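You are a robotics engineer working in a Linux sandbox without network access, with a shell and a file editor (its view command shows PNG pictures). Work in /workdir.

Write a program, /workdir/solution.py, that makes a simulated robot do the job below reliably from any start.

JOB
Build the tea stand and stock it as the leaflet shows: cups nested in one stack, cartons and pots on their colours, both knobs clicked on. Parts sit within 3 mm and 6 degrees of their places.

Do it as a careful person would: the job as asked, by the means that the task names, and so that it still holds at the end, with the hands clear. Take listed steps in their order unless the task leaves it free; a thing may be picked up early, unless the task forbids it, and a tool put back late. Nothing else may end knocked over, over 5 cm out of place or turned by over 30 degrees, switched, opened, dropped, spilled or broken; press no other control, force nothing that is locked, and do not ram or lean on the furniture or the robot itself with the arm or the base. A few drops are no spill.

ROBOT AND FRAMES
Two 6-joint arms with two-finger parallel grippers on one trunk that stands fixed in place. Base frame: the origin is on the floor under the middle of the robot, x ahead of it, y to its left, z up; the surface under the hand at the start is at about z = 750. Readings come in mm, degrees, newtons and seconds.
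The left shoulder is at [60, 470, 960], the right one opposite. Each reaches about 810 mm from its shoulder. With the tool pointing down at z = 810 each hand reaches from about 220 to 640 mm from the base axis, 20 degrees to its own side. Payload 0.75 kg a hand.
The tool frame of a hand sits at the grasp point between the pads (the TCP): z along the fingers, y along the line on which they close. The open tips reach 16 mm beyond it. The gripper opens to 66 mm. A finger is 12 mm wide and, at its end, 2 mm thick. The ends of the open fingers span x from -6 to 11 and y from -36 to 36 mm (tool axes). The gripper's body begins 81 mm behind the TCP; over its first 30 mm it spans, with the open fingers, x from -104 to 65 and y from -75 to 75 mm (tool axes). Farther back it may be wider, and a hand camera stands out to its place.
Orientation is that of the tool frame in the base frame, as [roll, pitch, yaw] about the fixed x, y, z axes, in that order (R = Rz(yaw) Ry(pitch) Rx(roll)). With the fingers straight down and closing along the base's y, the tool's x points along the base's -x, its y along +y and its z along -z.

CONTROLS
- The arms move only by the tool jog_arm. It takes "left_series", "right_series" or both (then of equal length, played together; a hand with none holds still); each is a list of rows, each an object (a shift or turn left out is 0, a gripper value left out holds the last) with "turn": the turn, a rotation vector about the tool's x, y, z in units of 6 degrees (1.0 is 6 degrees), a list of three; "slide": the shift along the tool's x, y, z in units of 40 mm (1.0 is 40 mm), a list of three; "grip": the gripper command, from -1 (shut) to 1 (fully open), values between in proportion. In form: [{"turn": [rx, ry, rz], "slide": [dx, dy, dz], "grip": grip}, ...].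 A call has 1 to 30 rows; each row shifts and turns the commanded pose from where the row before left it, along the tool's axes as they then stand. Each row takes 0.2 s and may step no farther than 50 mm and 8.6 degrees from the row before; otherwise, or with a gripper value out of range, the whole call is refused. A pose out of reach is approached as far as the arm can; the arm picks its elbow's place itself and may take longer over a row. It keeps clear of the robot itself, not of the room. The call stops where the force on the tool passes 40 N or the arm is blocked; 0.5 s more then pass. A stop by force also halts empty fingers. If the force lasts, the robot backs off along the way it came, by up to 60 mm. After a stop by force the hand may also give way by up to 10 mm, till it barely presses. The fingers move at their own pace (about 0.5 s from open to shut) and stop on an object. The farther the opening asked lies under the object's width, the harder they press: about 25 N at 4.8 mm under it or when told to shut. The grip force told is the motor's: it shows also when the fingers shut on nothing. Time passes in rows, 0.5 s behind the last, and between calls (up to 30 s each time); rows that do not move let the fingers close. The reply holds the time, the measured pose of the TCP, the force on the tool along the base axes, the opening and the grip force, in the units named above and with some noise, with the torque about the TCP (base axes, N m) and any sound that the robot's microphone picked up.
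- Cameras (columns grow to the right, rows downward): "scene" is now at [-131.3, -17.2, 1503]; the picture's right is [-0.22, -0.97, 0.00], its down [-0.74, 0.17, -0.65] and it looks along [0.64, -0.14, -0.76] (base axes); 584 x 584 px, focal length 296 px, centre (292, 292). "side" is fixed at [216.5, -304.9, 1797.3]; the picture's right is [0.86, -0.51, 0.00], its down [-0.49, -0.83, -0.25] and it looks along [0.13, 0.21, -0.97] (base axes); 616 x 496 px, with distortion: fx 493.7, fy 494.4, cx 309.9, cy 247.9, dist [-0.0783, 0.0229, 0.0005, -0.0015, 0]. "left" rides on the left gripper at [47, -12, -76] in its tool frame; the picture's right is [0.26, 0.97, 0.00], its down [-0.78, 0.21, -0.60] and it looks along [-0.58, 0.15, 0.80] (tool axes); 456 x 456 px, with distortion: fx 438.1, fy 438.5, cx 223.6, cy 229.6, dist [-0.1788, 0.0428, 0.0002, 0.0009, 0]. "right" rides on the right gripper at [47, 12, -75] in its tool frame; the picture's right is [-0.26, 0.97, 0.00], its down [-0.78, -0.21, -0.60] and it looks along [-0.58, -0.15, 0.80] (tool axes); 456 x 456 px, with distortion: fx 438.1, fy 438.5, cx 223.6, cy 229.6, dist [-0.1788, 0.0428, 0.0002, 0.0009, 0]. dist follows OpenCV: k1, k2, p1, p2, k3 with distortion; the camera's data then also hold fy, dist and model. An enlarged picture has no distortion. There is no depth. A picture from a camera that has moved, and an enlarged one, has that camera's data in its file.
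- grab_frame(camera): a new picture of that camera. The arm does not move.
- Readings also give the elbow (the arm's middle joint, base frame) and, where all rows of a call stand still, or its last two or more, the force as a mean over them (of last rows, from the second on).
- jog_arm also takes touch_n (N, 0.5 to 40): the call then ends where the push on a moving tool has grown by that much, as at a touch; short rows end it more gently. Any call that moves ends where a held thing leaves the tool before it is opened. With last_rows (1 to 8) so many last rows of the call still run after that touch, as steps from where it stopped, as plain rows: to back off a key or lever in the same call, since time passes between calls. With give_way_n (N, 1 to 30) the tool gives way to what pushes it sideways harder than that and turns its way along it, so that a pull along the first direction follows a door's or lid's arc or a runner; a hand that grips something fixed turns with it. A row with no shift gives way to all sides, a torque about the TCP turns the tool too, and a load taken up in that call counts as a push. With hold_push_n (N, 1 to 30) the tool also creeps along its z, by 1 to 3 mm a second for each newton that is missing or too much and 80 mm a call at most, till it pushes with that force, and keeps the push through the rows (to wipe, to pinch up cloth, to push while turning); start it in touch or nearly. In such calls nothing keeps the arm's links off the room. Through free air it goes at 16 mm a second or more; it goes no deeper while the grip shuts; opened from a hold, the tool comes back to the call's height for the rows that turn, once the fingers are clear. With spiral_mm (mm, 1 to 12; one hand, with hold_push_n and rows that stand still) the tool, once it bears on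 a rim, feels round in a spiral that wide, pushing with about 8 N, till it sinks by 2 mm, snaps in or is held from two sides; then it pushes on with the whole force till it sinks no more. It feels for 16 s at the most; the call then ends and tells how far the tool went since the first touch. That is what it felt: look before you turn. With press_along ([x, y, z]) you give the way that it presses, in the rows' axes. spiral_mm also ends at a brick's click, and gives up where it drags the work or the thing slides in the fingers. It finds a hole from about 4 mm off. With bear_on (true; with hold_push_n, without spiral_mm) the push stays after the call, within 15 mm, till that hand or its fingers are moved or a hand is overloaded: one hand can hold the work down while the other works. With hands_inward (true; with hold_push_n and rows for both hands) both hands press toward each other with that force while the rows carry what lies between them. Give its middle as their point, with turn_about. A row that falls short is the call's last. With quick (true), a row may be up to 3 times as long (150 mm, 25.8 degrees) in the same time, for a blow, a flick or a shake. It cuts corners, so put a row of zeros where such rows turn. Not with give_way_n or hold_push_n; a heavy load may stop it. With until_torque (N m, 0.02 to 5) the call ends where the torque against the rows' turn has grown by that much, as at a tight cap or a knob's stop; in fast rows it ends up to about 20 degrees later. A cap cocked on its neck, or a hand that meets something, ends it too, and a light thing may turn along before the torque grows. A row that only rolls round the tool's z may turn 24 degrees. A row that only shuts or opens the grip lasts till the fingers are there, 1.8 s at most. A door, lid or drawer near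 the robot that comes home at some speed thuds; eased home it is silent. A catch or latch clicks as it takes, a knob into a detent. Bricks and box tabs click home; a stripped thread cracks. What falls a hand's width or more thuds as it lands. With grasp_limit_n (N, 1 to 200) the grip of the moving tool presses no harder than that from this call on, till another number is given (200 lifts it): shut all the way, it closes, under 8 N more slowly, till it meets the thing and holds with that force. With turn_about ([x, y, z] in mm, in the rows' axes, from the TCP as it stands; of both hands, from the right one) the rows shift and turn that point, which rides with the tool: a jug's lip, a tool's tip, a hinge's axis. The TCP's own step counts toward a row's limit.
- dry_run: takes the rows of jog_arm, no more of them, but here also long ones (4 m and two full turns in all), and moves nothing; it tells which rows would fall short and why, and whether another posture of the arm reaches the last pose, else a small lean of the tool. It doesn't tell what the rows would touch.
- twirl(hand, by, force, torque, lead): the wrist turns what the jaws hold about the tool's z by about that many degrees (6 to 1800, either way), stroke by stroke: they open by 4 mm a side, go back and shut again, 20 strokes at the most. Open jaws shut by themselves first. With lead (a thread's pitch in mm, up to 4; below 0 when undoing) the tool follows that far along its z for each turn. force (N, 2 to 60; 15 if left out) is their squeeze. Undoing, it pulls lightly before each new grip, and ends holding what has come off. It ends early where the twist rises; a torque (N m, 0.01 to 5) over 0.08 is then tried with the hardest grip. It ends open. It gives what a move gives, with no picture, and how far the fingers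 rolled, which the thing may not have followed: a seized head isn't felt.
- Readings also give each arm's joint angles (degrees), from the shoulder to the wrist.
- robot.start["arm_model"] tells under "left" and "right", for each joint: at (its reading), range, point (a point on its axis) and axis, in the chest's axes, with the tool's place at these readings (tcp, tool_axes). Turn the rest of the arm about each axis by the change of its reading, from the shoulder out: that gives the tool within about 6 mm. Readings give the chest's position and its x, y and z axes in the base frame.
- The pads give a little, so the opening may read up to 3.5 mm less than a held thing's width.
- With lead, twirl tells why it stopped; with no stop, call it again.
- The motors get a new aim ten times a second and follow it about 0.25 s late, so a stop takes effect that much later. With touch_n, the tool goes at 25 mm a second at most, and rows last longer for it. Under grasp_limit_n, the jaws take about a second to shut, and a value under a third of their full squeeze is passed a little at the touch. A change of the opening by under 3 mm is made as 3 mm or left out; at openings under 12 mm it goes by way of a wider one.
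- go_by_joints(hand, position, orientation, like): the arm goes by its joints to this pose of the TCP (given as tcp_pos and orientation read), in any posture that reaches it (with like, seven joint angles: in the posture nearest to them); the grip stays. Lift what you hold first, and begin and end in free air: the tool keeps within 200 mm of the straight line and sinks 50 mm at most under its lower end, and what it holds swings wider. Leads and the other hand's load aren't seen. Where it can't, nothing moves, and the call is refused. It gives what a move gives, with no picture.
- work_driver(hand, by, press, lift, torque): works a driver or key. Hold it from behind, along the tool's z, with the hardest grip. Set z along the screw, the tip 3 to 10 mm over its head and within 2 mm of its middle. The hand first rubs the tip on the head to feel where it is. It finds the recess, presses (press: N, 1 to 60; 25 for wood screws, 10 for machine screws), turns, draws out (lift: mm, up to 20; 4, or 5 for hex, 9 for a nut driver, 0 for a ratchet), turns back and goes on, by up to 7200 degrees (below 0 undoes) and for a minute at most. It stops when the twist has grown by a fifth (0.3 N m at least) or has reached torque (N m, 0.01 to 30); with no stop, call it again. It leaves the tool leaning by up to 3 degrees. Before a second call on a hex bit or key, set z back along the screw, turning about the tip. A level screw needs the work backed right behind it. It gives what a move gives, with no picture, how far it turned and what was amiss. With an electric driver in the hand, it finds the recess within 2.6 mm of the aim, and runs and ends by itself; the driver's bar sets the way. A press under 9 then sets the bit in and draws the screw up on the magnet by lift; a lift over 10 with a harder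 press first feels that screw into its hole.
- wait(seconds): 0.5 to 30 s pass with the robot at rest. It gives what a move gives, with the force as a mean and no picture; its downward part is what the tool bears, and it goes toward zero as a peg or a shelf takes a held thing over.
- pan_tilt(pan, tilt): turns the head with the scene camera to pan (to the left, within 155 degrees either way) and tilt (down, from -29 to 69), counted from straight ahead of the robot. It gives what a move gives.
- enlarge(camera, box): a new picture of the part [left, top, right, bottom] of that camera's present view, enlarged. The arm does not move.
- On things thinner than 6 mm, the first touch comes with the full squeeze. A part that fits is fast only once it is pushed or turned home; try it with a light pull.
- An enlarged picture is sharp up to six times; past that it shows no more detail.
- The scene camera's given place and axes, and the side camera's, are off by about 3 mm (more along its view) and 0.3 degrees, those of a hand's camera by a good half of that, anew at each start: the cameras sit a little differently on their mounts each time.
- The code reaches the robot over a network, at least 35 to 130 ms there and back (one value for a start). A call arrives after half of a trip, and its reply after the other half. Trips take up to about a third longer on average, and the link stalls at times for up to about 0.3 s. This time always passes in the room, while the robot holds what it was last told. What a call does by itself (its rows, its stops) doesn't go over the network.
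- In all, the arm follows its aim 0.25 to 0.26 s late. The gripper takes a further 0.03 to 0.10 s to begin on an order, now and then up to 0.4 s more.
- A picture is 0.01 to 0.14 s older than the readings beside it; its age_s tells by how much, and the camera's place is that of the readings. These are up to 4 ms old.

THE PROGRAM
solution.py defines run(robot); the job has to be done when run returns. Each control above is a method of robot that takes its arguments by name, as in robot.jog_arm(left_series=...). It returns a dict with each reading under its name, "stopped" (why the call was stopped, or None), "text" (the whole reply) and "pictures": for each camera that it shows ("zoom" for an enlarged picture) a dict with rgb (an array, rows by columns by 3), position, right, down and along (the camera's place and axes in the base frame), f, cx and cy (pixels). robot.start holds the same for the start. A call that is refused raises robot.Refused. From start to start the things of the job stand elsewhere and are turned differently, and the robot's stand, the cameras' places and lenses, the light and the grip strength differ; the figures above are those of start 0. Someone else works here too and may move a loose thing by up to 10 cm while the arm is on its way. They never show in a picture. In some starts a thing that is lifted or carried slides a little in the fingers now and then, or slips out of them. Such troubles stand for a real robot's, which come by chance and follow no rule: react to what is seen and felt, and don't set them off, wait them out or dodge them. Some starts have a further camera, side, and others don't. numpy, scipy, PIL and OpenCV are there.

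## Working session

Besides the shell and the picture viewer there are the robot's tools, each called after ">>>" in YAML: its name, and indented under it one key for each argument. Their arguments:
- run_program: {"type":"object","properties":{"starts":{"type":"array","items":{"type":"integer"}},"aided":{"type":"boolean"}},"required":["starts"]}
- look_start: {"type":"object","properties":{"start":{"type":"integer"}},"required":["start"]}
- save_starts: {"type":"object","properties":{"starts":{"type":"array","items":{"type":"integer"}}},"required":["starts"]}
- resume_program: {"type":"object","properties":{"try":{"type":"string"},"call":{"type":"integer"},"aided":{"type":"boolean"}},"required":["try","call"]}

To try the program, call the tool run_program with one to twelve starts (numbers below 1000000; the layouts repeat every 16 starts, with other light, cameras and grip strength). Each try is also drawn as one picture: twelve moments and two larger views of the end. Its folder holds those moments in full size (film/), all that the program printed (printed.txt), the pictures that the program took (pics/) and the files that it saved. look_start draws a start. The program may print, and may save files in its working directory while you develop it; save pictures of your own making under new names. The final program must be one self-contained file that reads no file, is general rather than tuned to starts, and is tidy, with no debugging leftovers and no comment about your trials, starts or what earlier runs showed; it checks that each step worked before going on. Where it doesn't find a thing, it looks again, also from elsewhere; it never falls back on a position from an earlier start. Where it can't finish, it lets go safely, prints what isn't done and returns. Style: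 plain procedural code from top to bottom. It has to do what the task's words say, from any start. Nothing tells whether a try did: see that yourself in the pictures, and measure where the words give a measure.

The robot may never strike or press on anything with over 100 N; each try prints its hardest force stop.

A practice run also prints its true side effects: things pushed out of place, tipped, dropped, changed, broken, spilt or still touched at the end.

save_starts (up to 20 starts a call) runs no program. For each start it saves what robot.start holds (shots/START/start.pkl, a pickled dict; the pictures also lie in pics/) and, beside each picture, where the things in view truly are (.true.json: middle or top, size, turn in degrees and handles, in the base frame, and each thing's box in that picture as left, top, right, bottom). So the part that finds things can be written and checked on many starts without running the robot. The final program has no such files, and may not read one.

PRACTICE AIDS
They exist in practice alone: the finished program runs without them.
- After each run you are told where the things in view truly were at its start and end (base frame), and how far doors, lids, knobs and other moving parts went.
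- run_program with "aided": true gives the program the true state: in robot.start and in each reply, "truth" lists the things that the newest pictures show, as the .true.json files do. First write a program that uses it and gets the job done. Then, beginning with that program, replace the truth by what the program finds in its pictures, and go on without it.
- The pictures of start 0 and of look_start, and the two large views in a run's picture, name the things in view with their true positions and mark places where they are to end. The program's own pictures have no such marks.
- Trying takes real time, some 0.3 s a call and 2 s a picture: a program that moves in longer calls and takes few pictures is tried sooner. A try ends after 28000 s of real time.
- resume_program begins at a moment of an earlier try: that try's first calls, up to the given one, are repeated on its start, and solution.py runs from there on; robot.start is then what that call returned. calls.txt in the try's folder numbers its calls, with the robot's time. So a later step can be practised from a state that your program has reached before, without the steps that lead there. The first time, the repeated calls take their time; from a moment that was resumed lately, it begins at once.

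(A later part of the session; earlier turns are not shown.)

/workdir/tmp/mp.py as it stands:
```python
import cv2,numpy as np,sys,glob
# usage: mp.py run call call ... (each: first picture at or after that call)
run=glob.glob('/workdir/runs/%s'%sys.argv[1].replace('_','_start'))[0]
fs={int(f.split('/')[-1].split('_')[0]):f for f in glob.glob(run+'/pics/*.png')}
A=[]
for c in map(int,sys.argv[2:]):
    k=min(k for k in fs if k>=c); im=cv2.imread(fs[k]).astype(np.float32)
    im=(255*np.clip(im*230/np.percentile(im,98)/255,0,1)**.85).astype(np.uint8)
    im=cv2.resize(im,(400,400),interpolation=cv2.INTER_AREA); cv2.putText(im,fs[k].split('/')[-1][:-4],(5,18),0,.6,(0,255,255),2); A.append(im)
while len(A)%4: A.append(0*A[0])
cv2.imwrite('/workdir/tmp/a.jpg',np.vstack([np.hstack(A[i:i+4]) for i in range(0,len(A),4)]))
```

View /workdir/runs/052_start97/film.png

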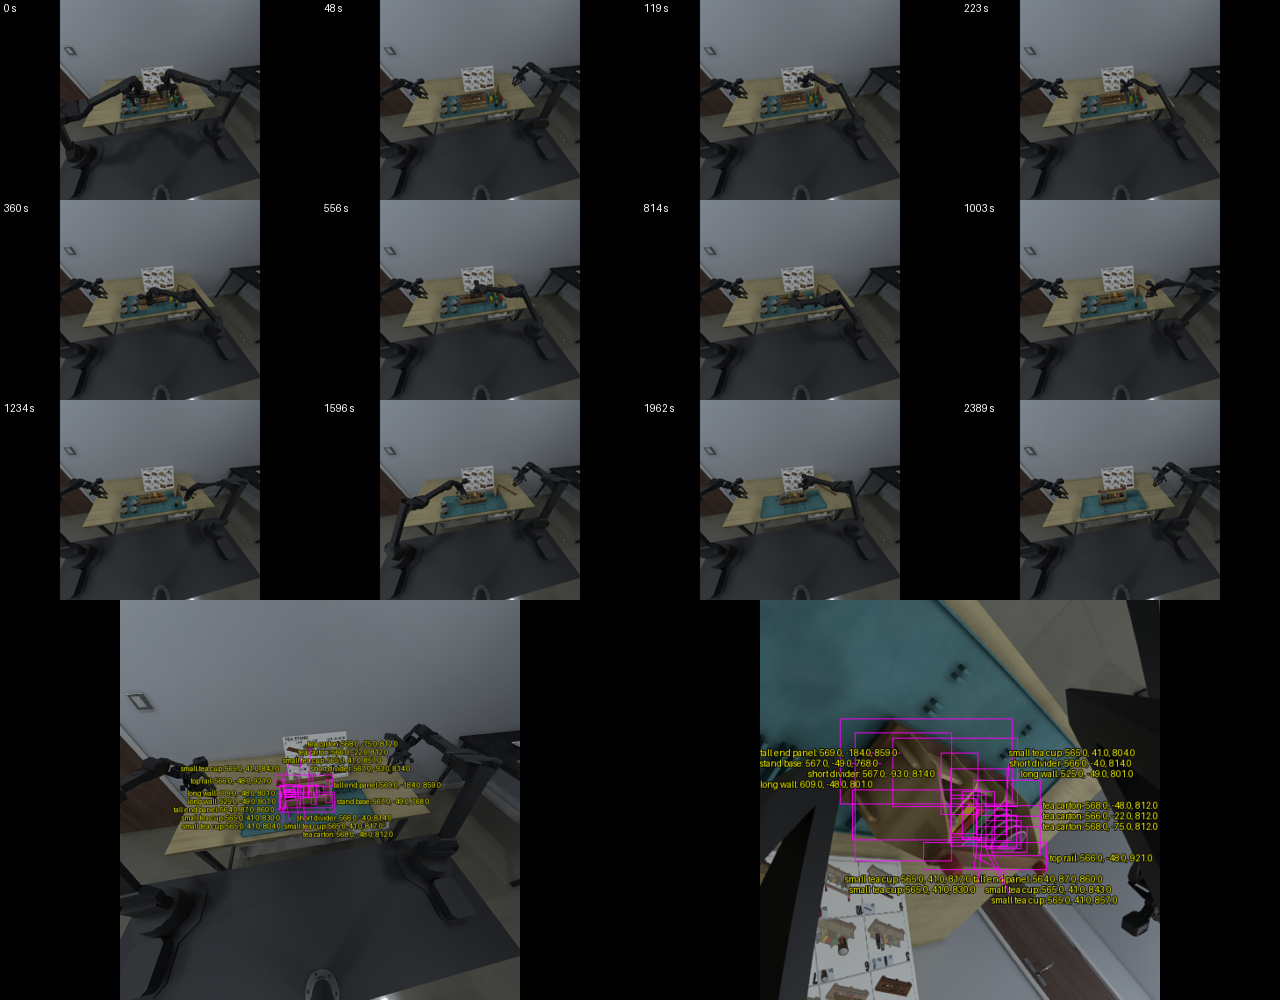

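View /workdir/runs/052_start100/film.png

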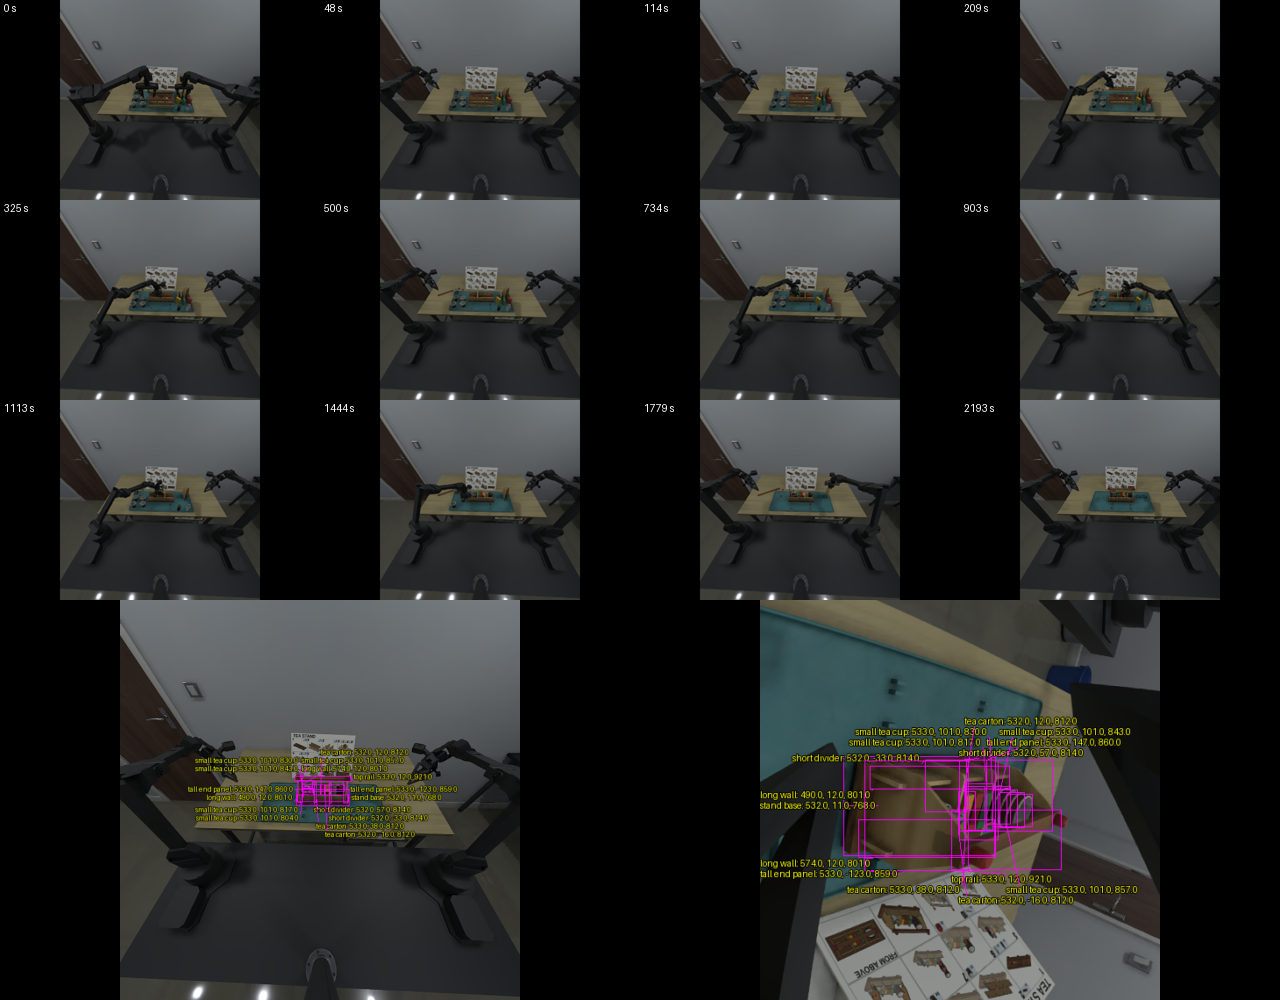

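View /workdir/runs/052_start108/film.png

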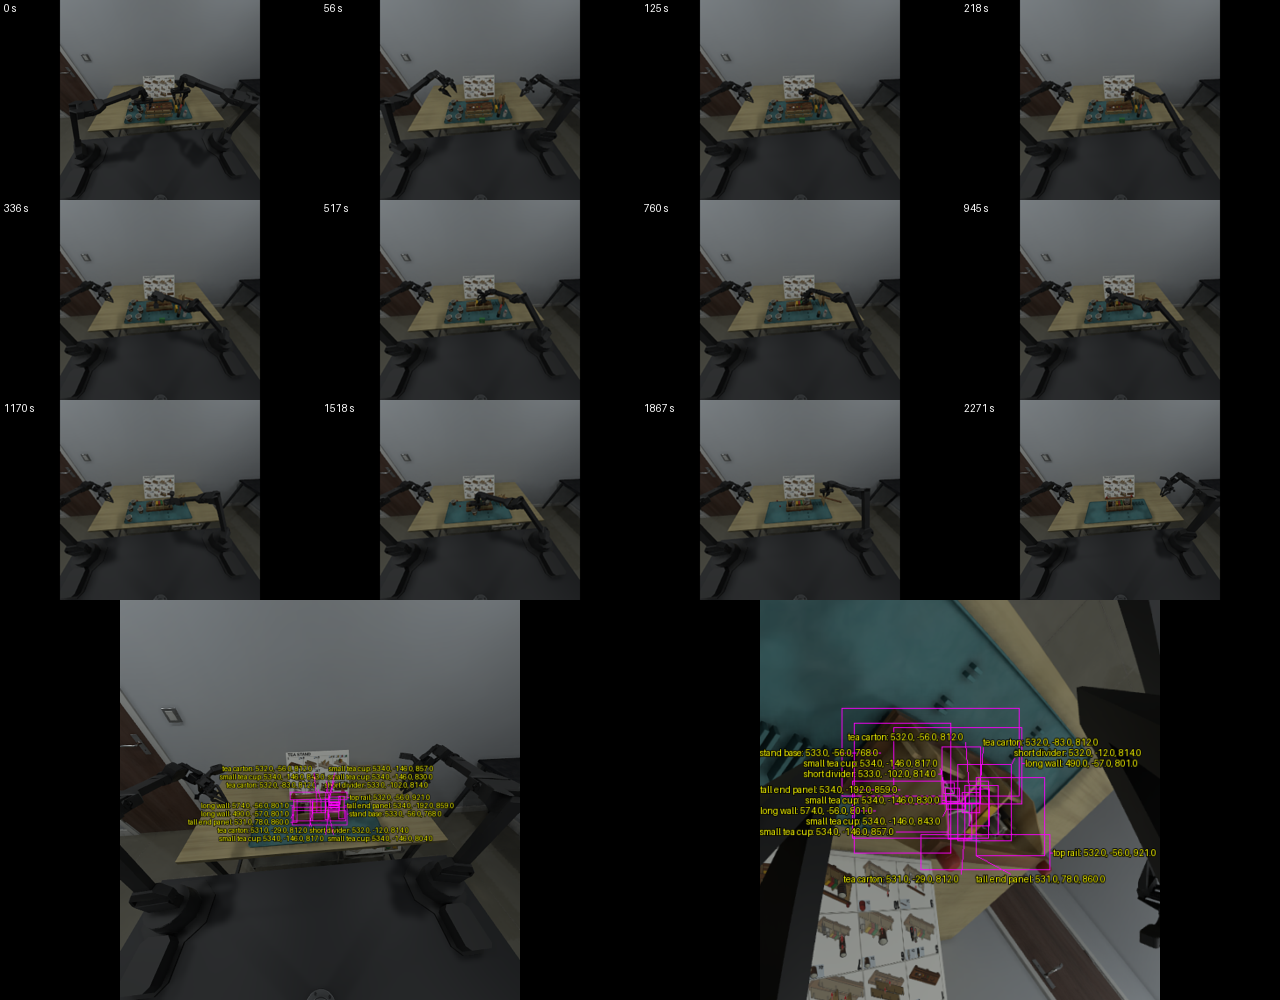

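```bash
cd /workdir; grep -n "def picture_turn" -A42 src/50_look.py src/30_vision.py | cut -d- -f3- | cut -c1-140; grep -n "picture_turn\|LOGO\|line_up" src/wrap.py; grep -h "LINE\|TURN\|logo" runs/049_start6[4-7]/log.txt | head -30; ls -t tmp | head -40
```

```text
src/50_look.py:116:def picture_turn(cup, views):
    """The turn about a cup's axis at which the light picture on its wall is seen, which is also on the opposite side."""
    angles, (heights, widths) = np.arange(360.0), np.transpose(CUP_PICTURE)
    outward = np.c_[np.cos(np.radians(angles)), np.sin(np.radians(angles)), 0 * angles]
    wall = (outward * (22.5 + 0.118 * heights)[:, None, None] + heights[:, None, None] * UP).reshape(-1, 3)
    points, votes = apply(where(cup), wall), np.zeros(len(wall))
    for view in views:
        C = where(view["frame"])
        X, rays = apply(inverse(C), points), unit(points - C[:3, 3])
        depth = cast([(b["shape"], where(b)) for b in known_things() + view["robot"]], C[:3, 3], rays)[0]
        facing = -(rays @ where(cup)[:3, :3] * unit(wall * (1, 1, 0))).sum(1)
        pixels = project(view, X)
        seen = in_picture(view, pixels) & (depth > norm(X, axis=1) - 2) & (facing > 0.3)
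        if seen.sum() > 100:
            light = np.log(read_pixels(view["rgb"][..., 1].astype(np.float32), pixels[None])[0] + DARK)
            votes += seen * facing ** 2 * np.tanh(4 * (light - np.percentile(light[seen], 25) - 0.55))
    offsets = abs((angles[:180, None] - angles + 90) % 180 - 90)
    return np.einsum("ra,rta->t", votes.reshape(len(heights), -1), np.tanh((widths[:, None, None] - offsets) / 3)).argmax()


# ---------------------------------------------------------------- finding things anywhere on the table

def likeness(logs, colours):
    """How well log colours fit expected ones, from 0 to 1, whatever the shading."""
    gap = logs - colours
    shade, spread = gap.mean(-1), 0.09 + 0.35 * colours.std(-1)
    return np.exp(-0.5 * (3 * gap.var(-1) / spread ** 2 + (np.maximum(abs(shade) - 0.3, 0) / 0.3) ** 2))


def explain(view, thing=None):
    """Adds coarse cells to a view: their log colours without the cast, how far known things explain them, and their depth.

    With a thing, only the cells that show this newly found thing are renewed."""
    C, things = where(view["frame"]), known_things()
    if thing is None:
        logs = np.log(cv2.resize(view["rgb"], None, fx=1 / CELL, fy=1 / CELL, interpolation=cv2.INTER_AREA) + np.float32(DARK))
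        pixels = (np.mgrid[:logs.shape[0], :logs.shape[1]][::-1].reshape(2, -1).T + 0.5) * CELL
        view["rays"] = sight(view, pixels) @ C[:3, :3].T
    bodies = [thing] if thing else things + view["robot"]
    depth, owner, colour = cast([(b["shape"], where(b)) for b in bodies], C[:3, 3], view["rays"])
    if thing is None:
        gap = logs.reshape(-1, 3) - colour
        teal = np.isfinite(gap[:, 0]) & (colour @ (-1, 0, 1) > 0.25)
100:logged('picture_turn',None,lambda r,c,v:L('  LOGO',r,'world %.0f'%((r+yaw_of(where(c)))%180)))
101:logged('line_up',lambda a,p:L('  yaw before %.0f'%yaw_of(p['T'])),lambda r,a,p:L('  yaw after %.0f'%yaw_of(p['T'])))
meas.py
b.jpg
a.jpg
ends.py
final_052.py
t_k4.py
t_k3.py
t_k2.py
o2.txt
o1.txt
mp.py
final_050.py
m2.txt
m1.txt
t_map.py
t_y.py
t_kn.py
t_lay.py
sa.txt
sb.txt
t_synth.py
pb2.txt
pa2.txt
t_rep.py
p13.py
t_find.py
p12.py
t_stat.py
b1.txt
b2.txt
t_black.py
pick_049_start64.pkl
pick_049_start72.pkl
t_pick.py
pa.txt
pb.txt
p11.py
t1.py
t_cup.py
p10.py
```

```bash
cd /workdir; python tmp/mp.py 052_98 $(seq 930 15 1155); ls runs/052_start98/pics/*.png | wc -l
```

```text
496
```

View /workdir/tmp/a.jpg

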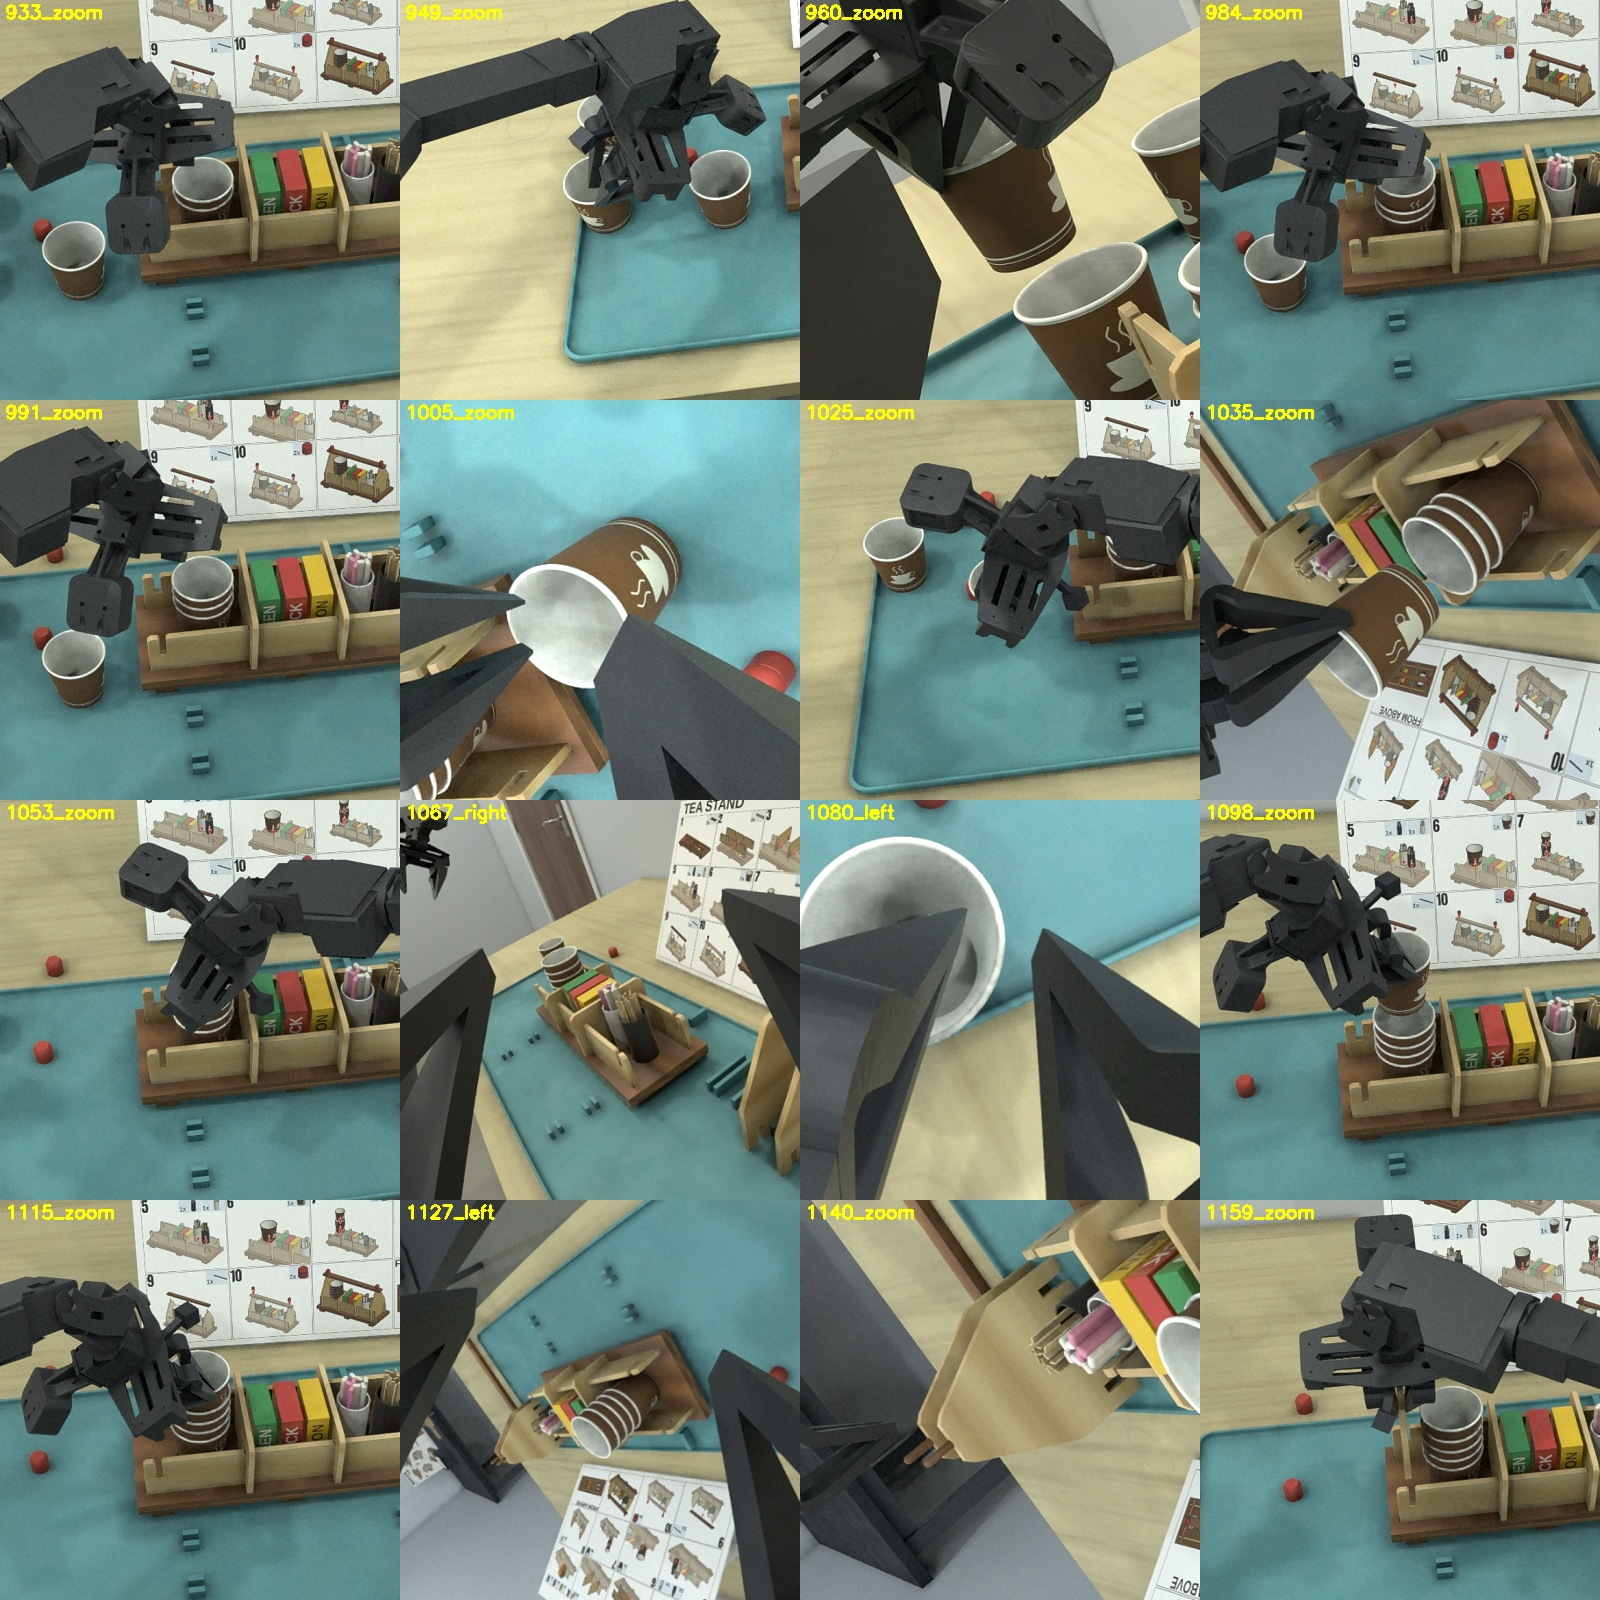

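```bash
cd /workdir; ls runs/052_start98/pics/*.png | sed 's/.*\///' | sort -n | awk -F_ '$1>1066 && $1<1120' | tr '\n' ' '; python tmp/mp.py 052_98 $(ls runs/052_start98/pics/*.png | sed 's/.*\///' | sort -n | awk -F_ '$1>1067 && $1<1118 {print $1}' | head -20)
```

```text
1067_right.png 1070_zoom.png 1071_zoom.png 1072_left.png 1078_zoom.png 1079_zoom.png 1080_left.png 1089_zoom.png 1090_zoom.png 1091_left.png 1092_zoom.png 1093_zoom.png 1094_left.png 1098_zoom.png 1099_zoom.png 1100_left.png 1115_zoom.png 1116_zoom.png 1117_left.png 
```

View /workdir/tmp/a.jpg

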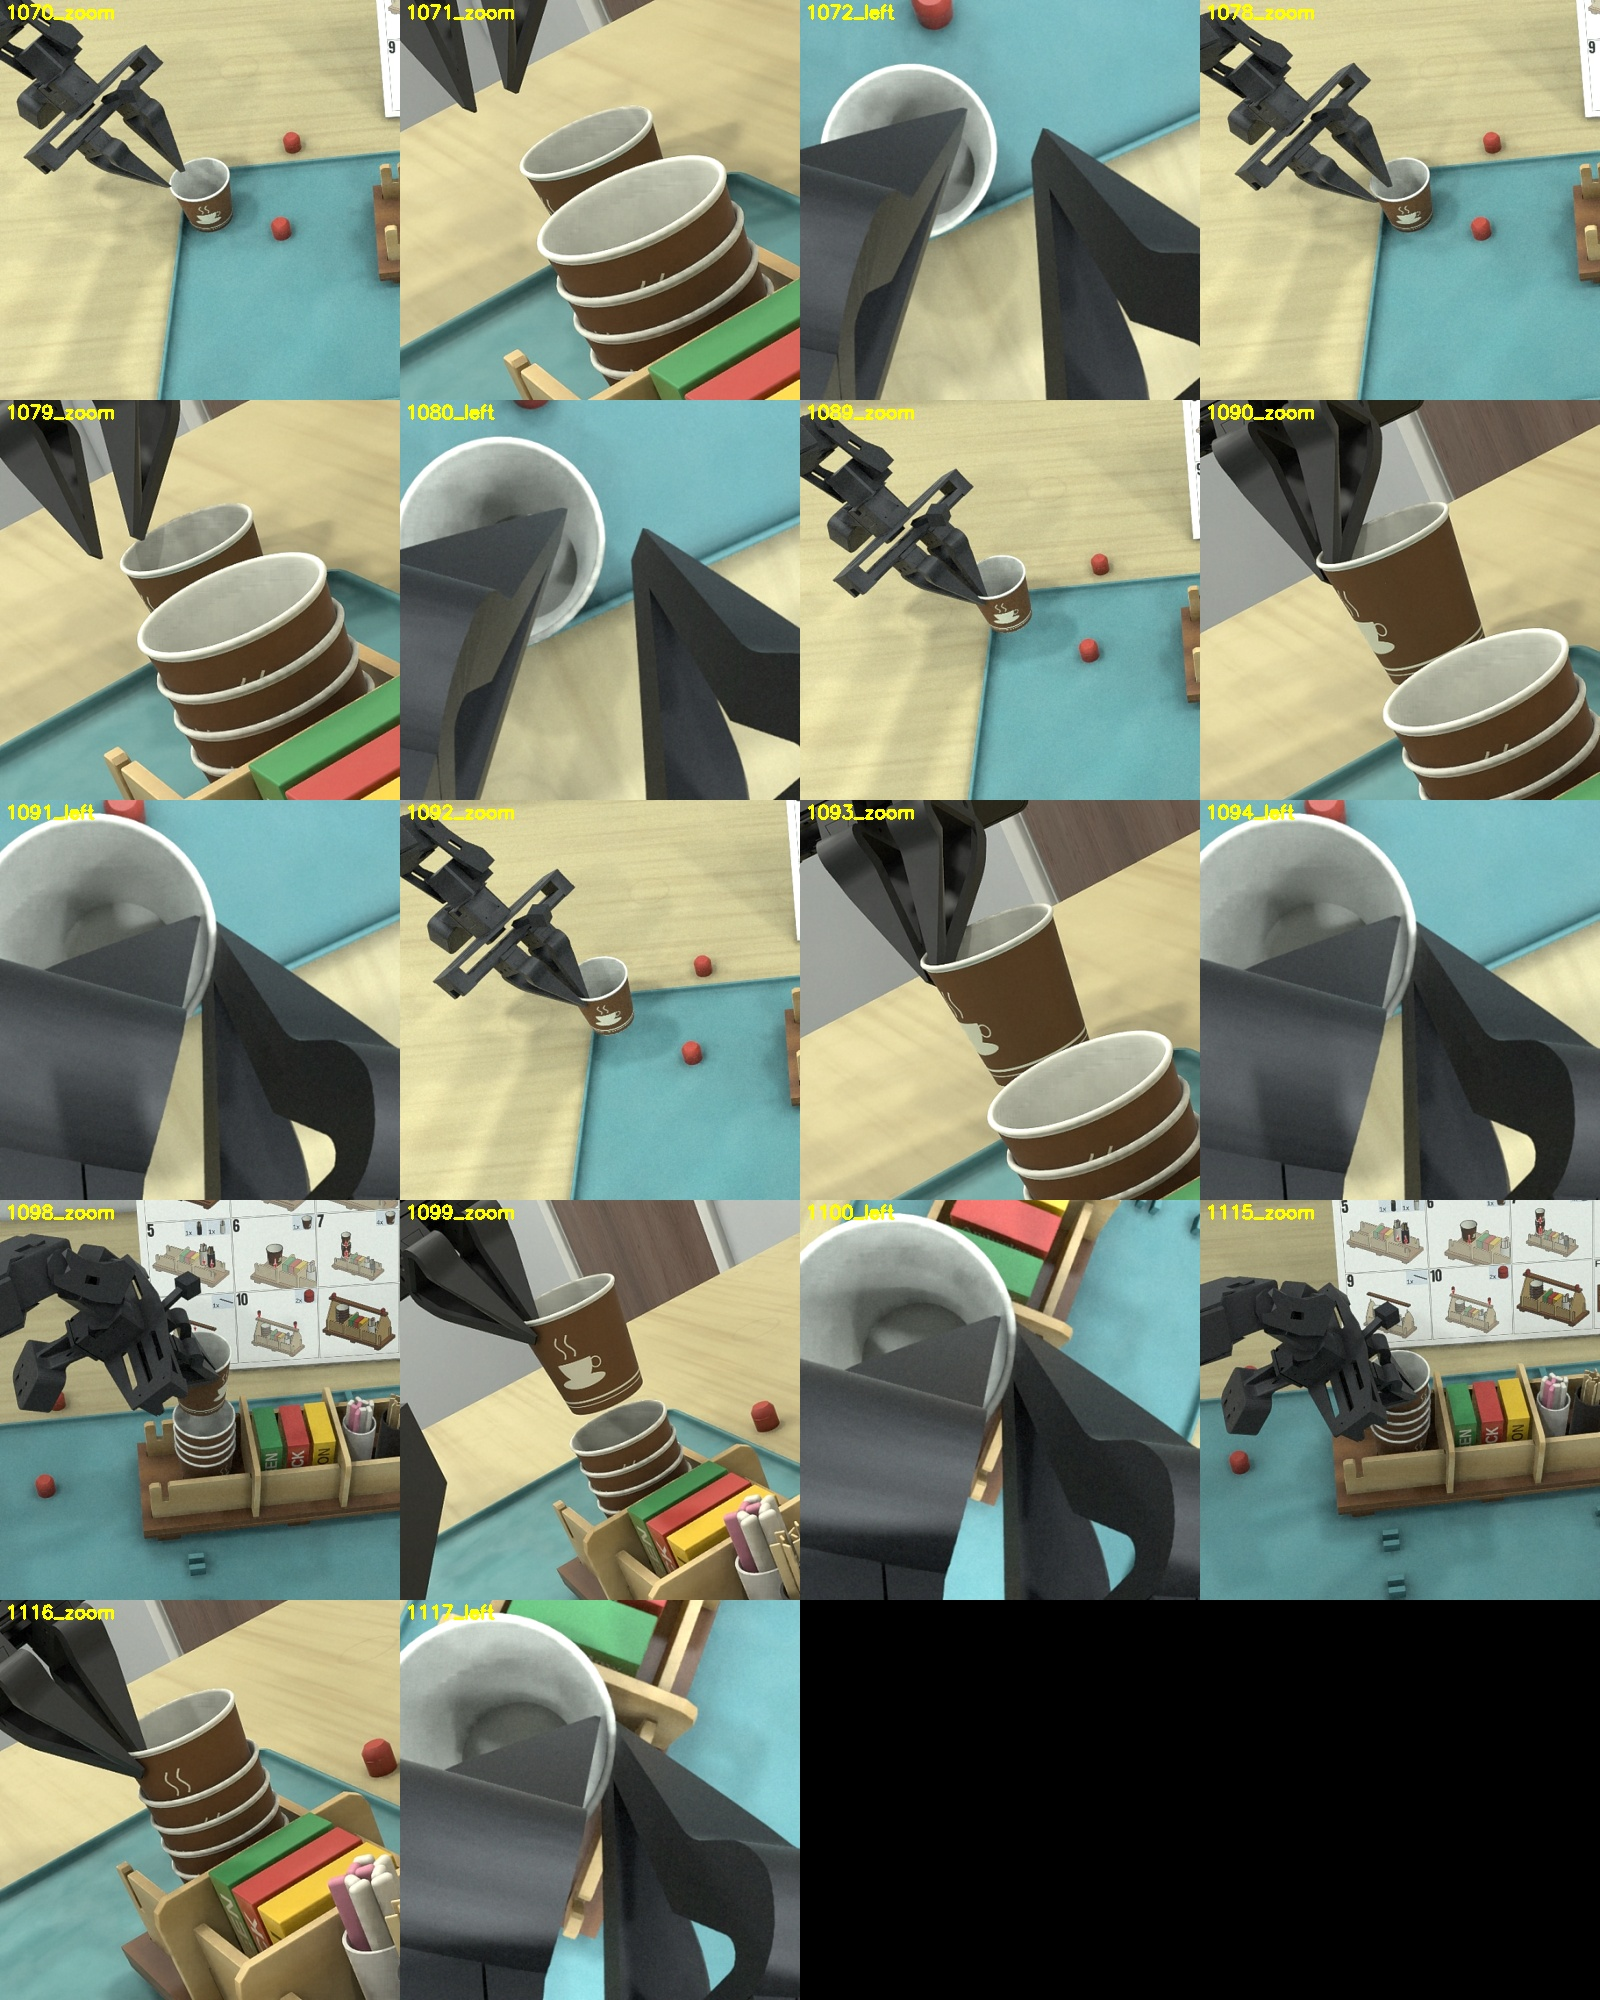

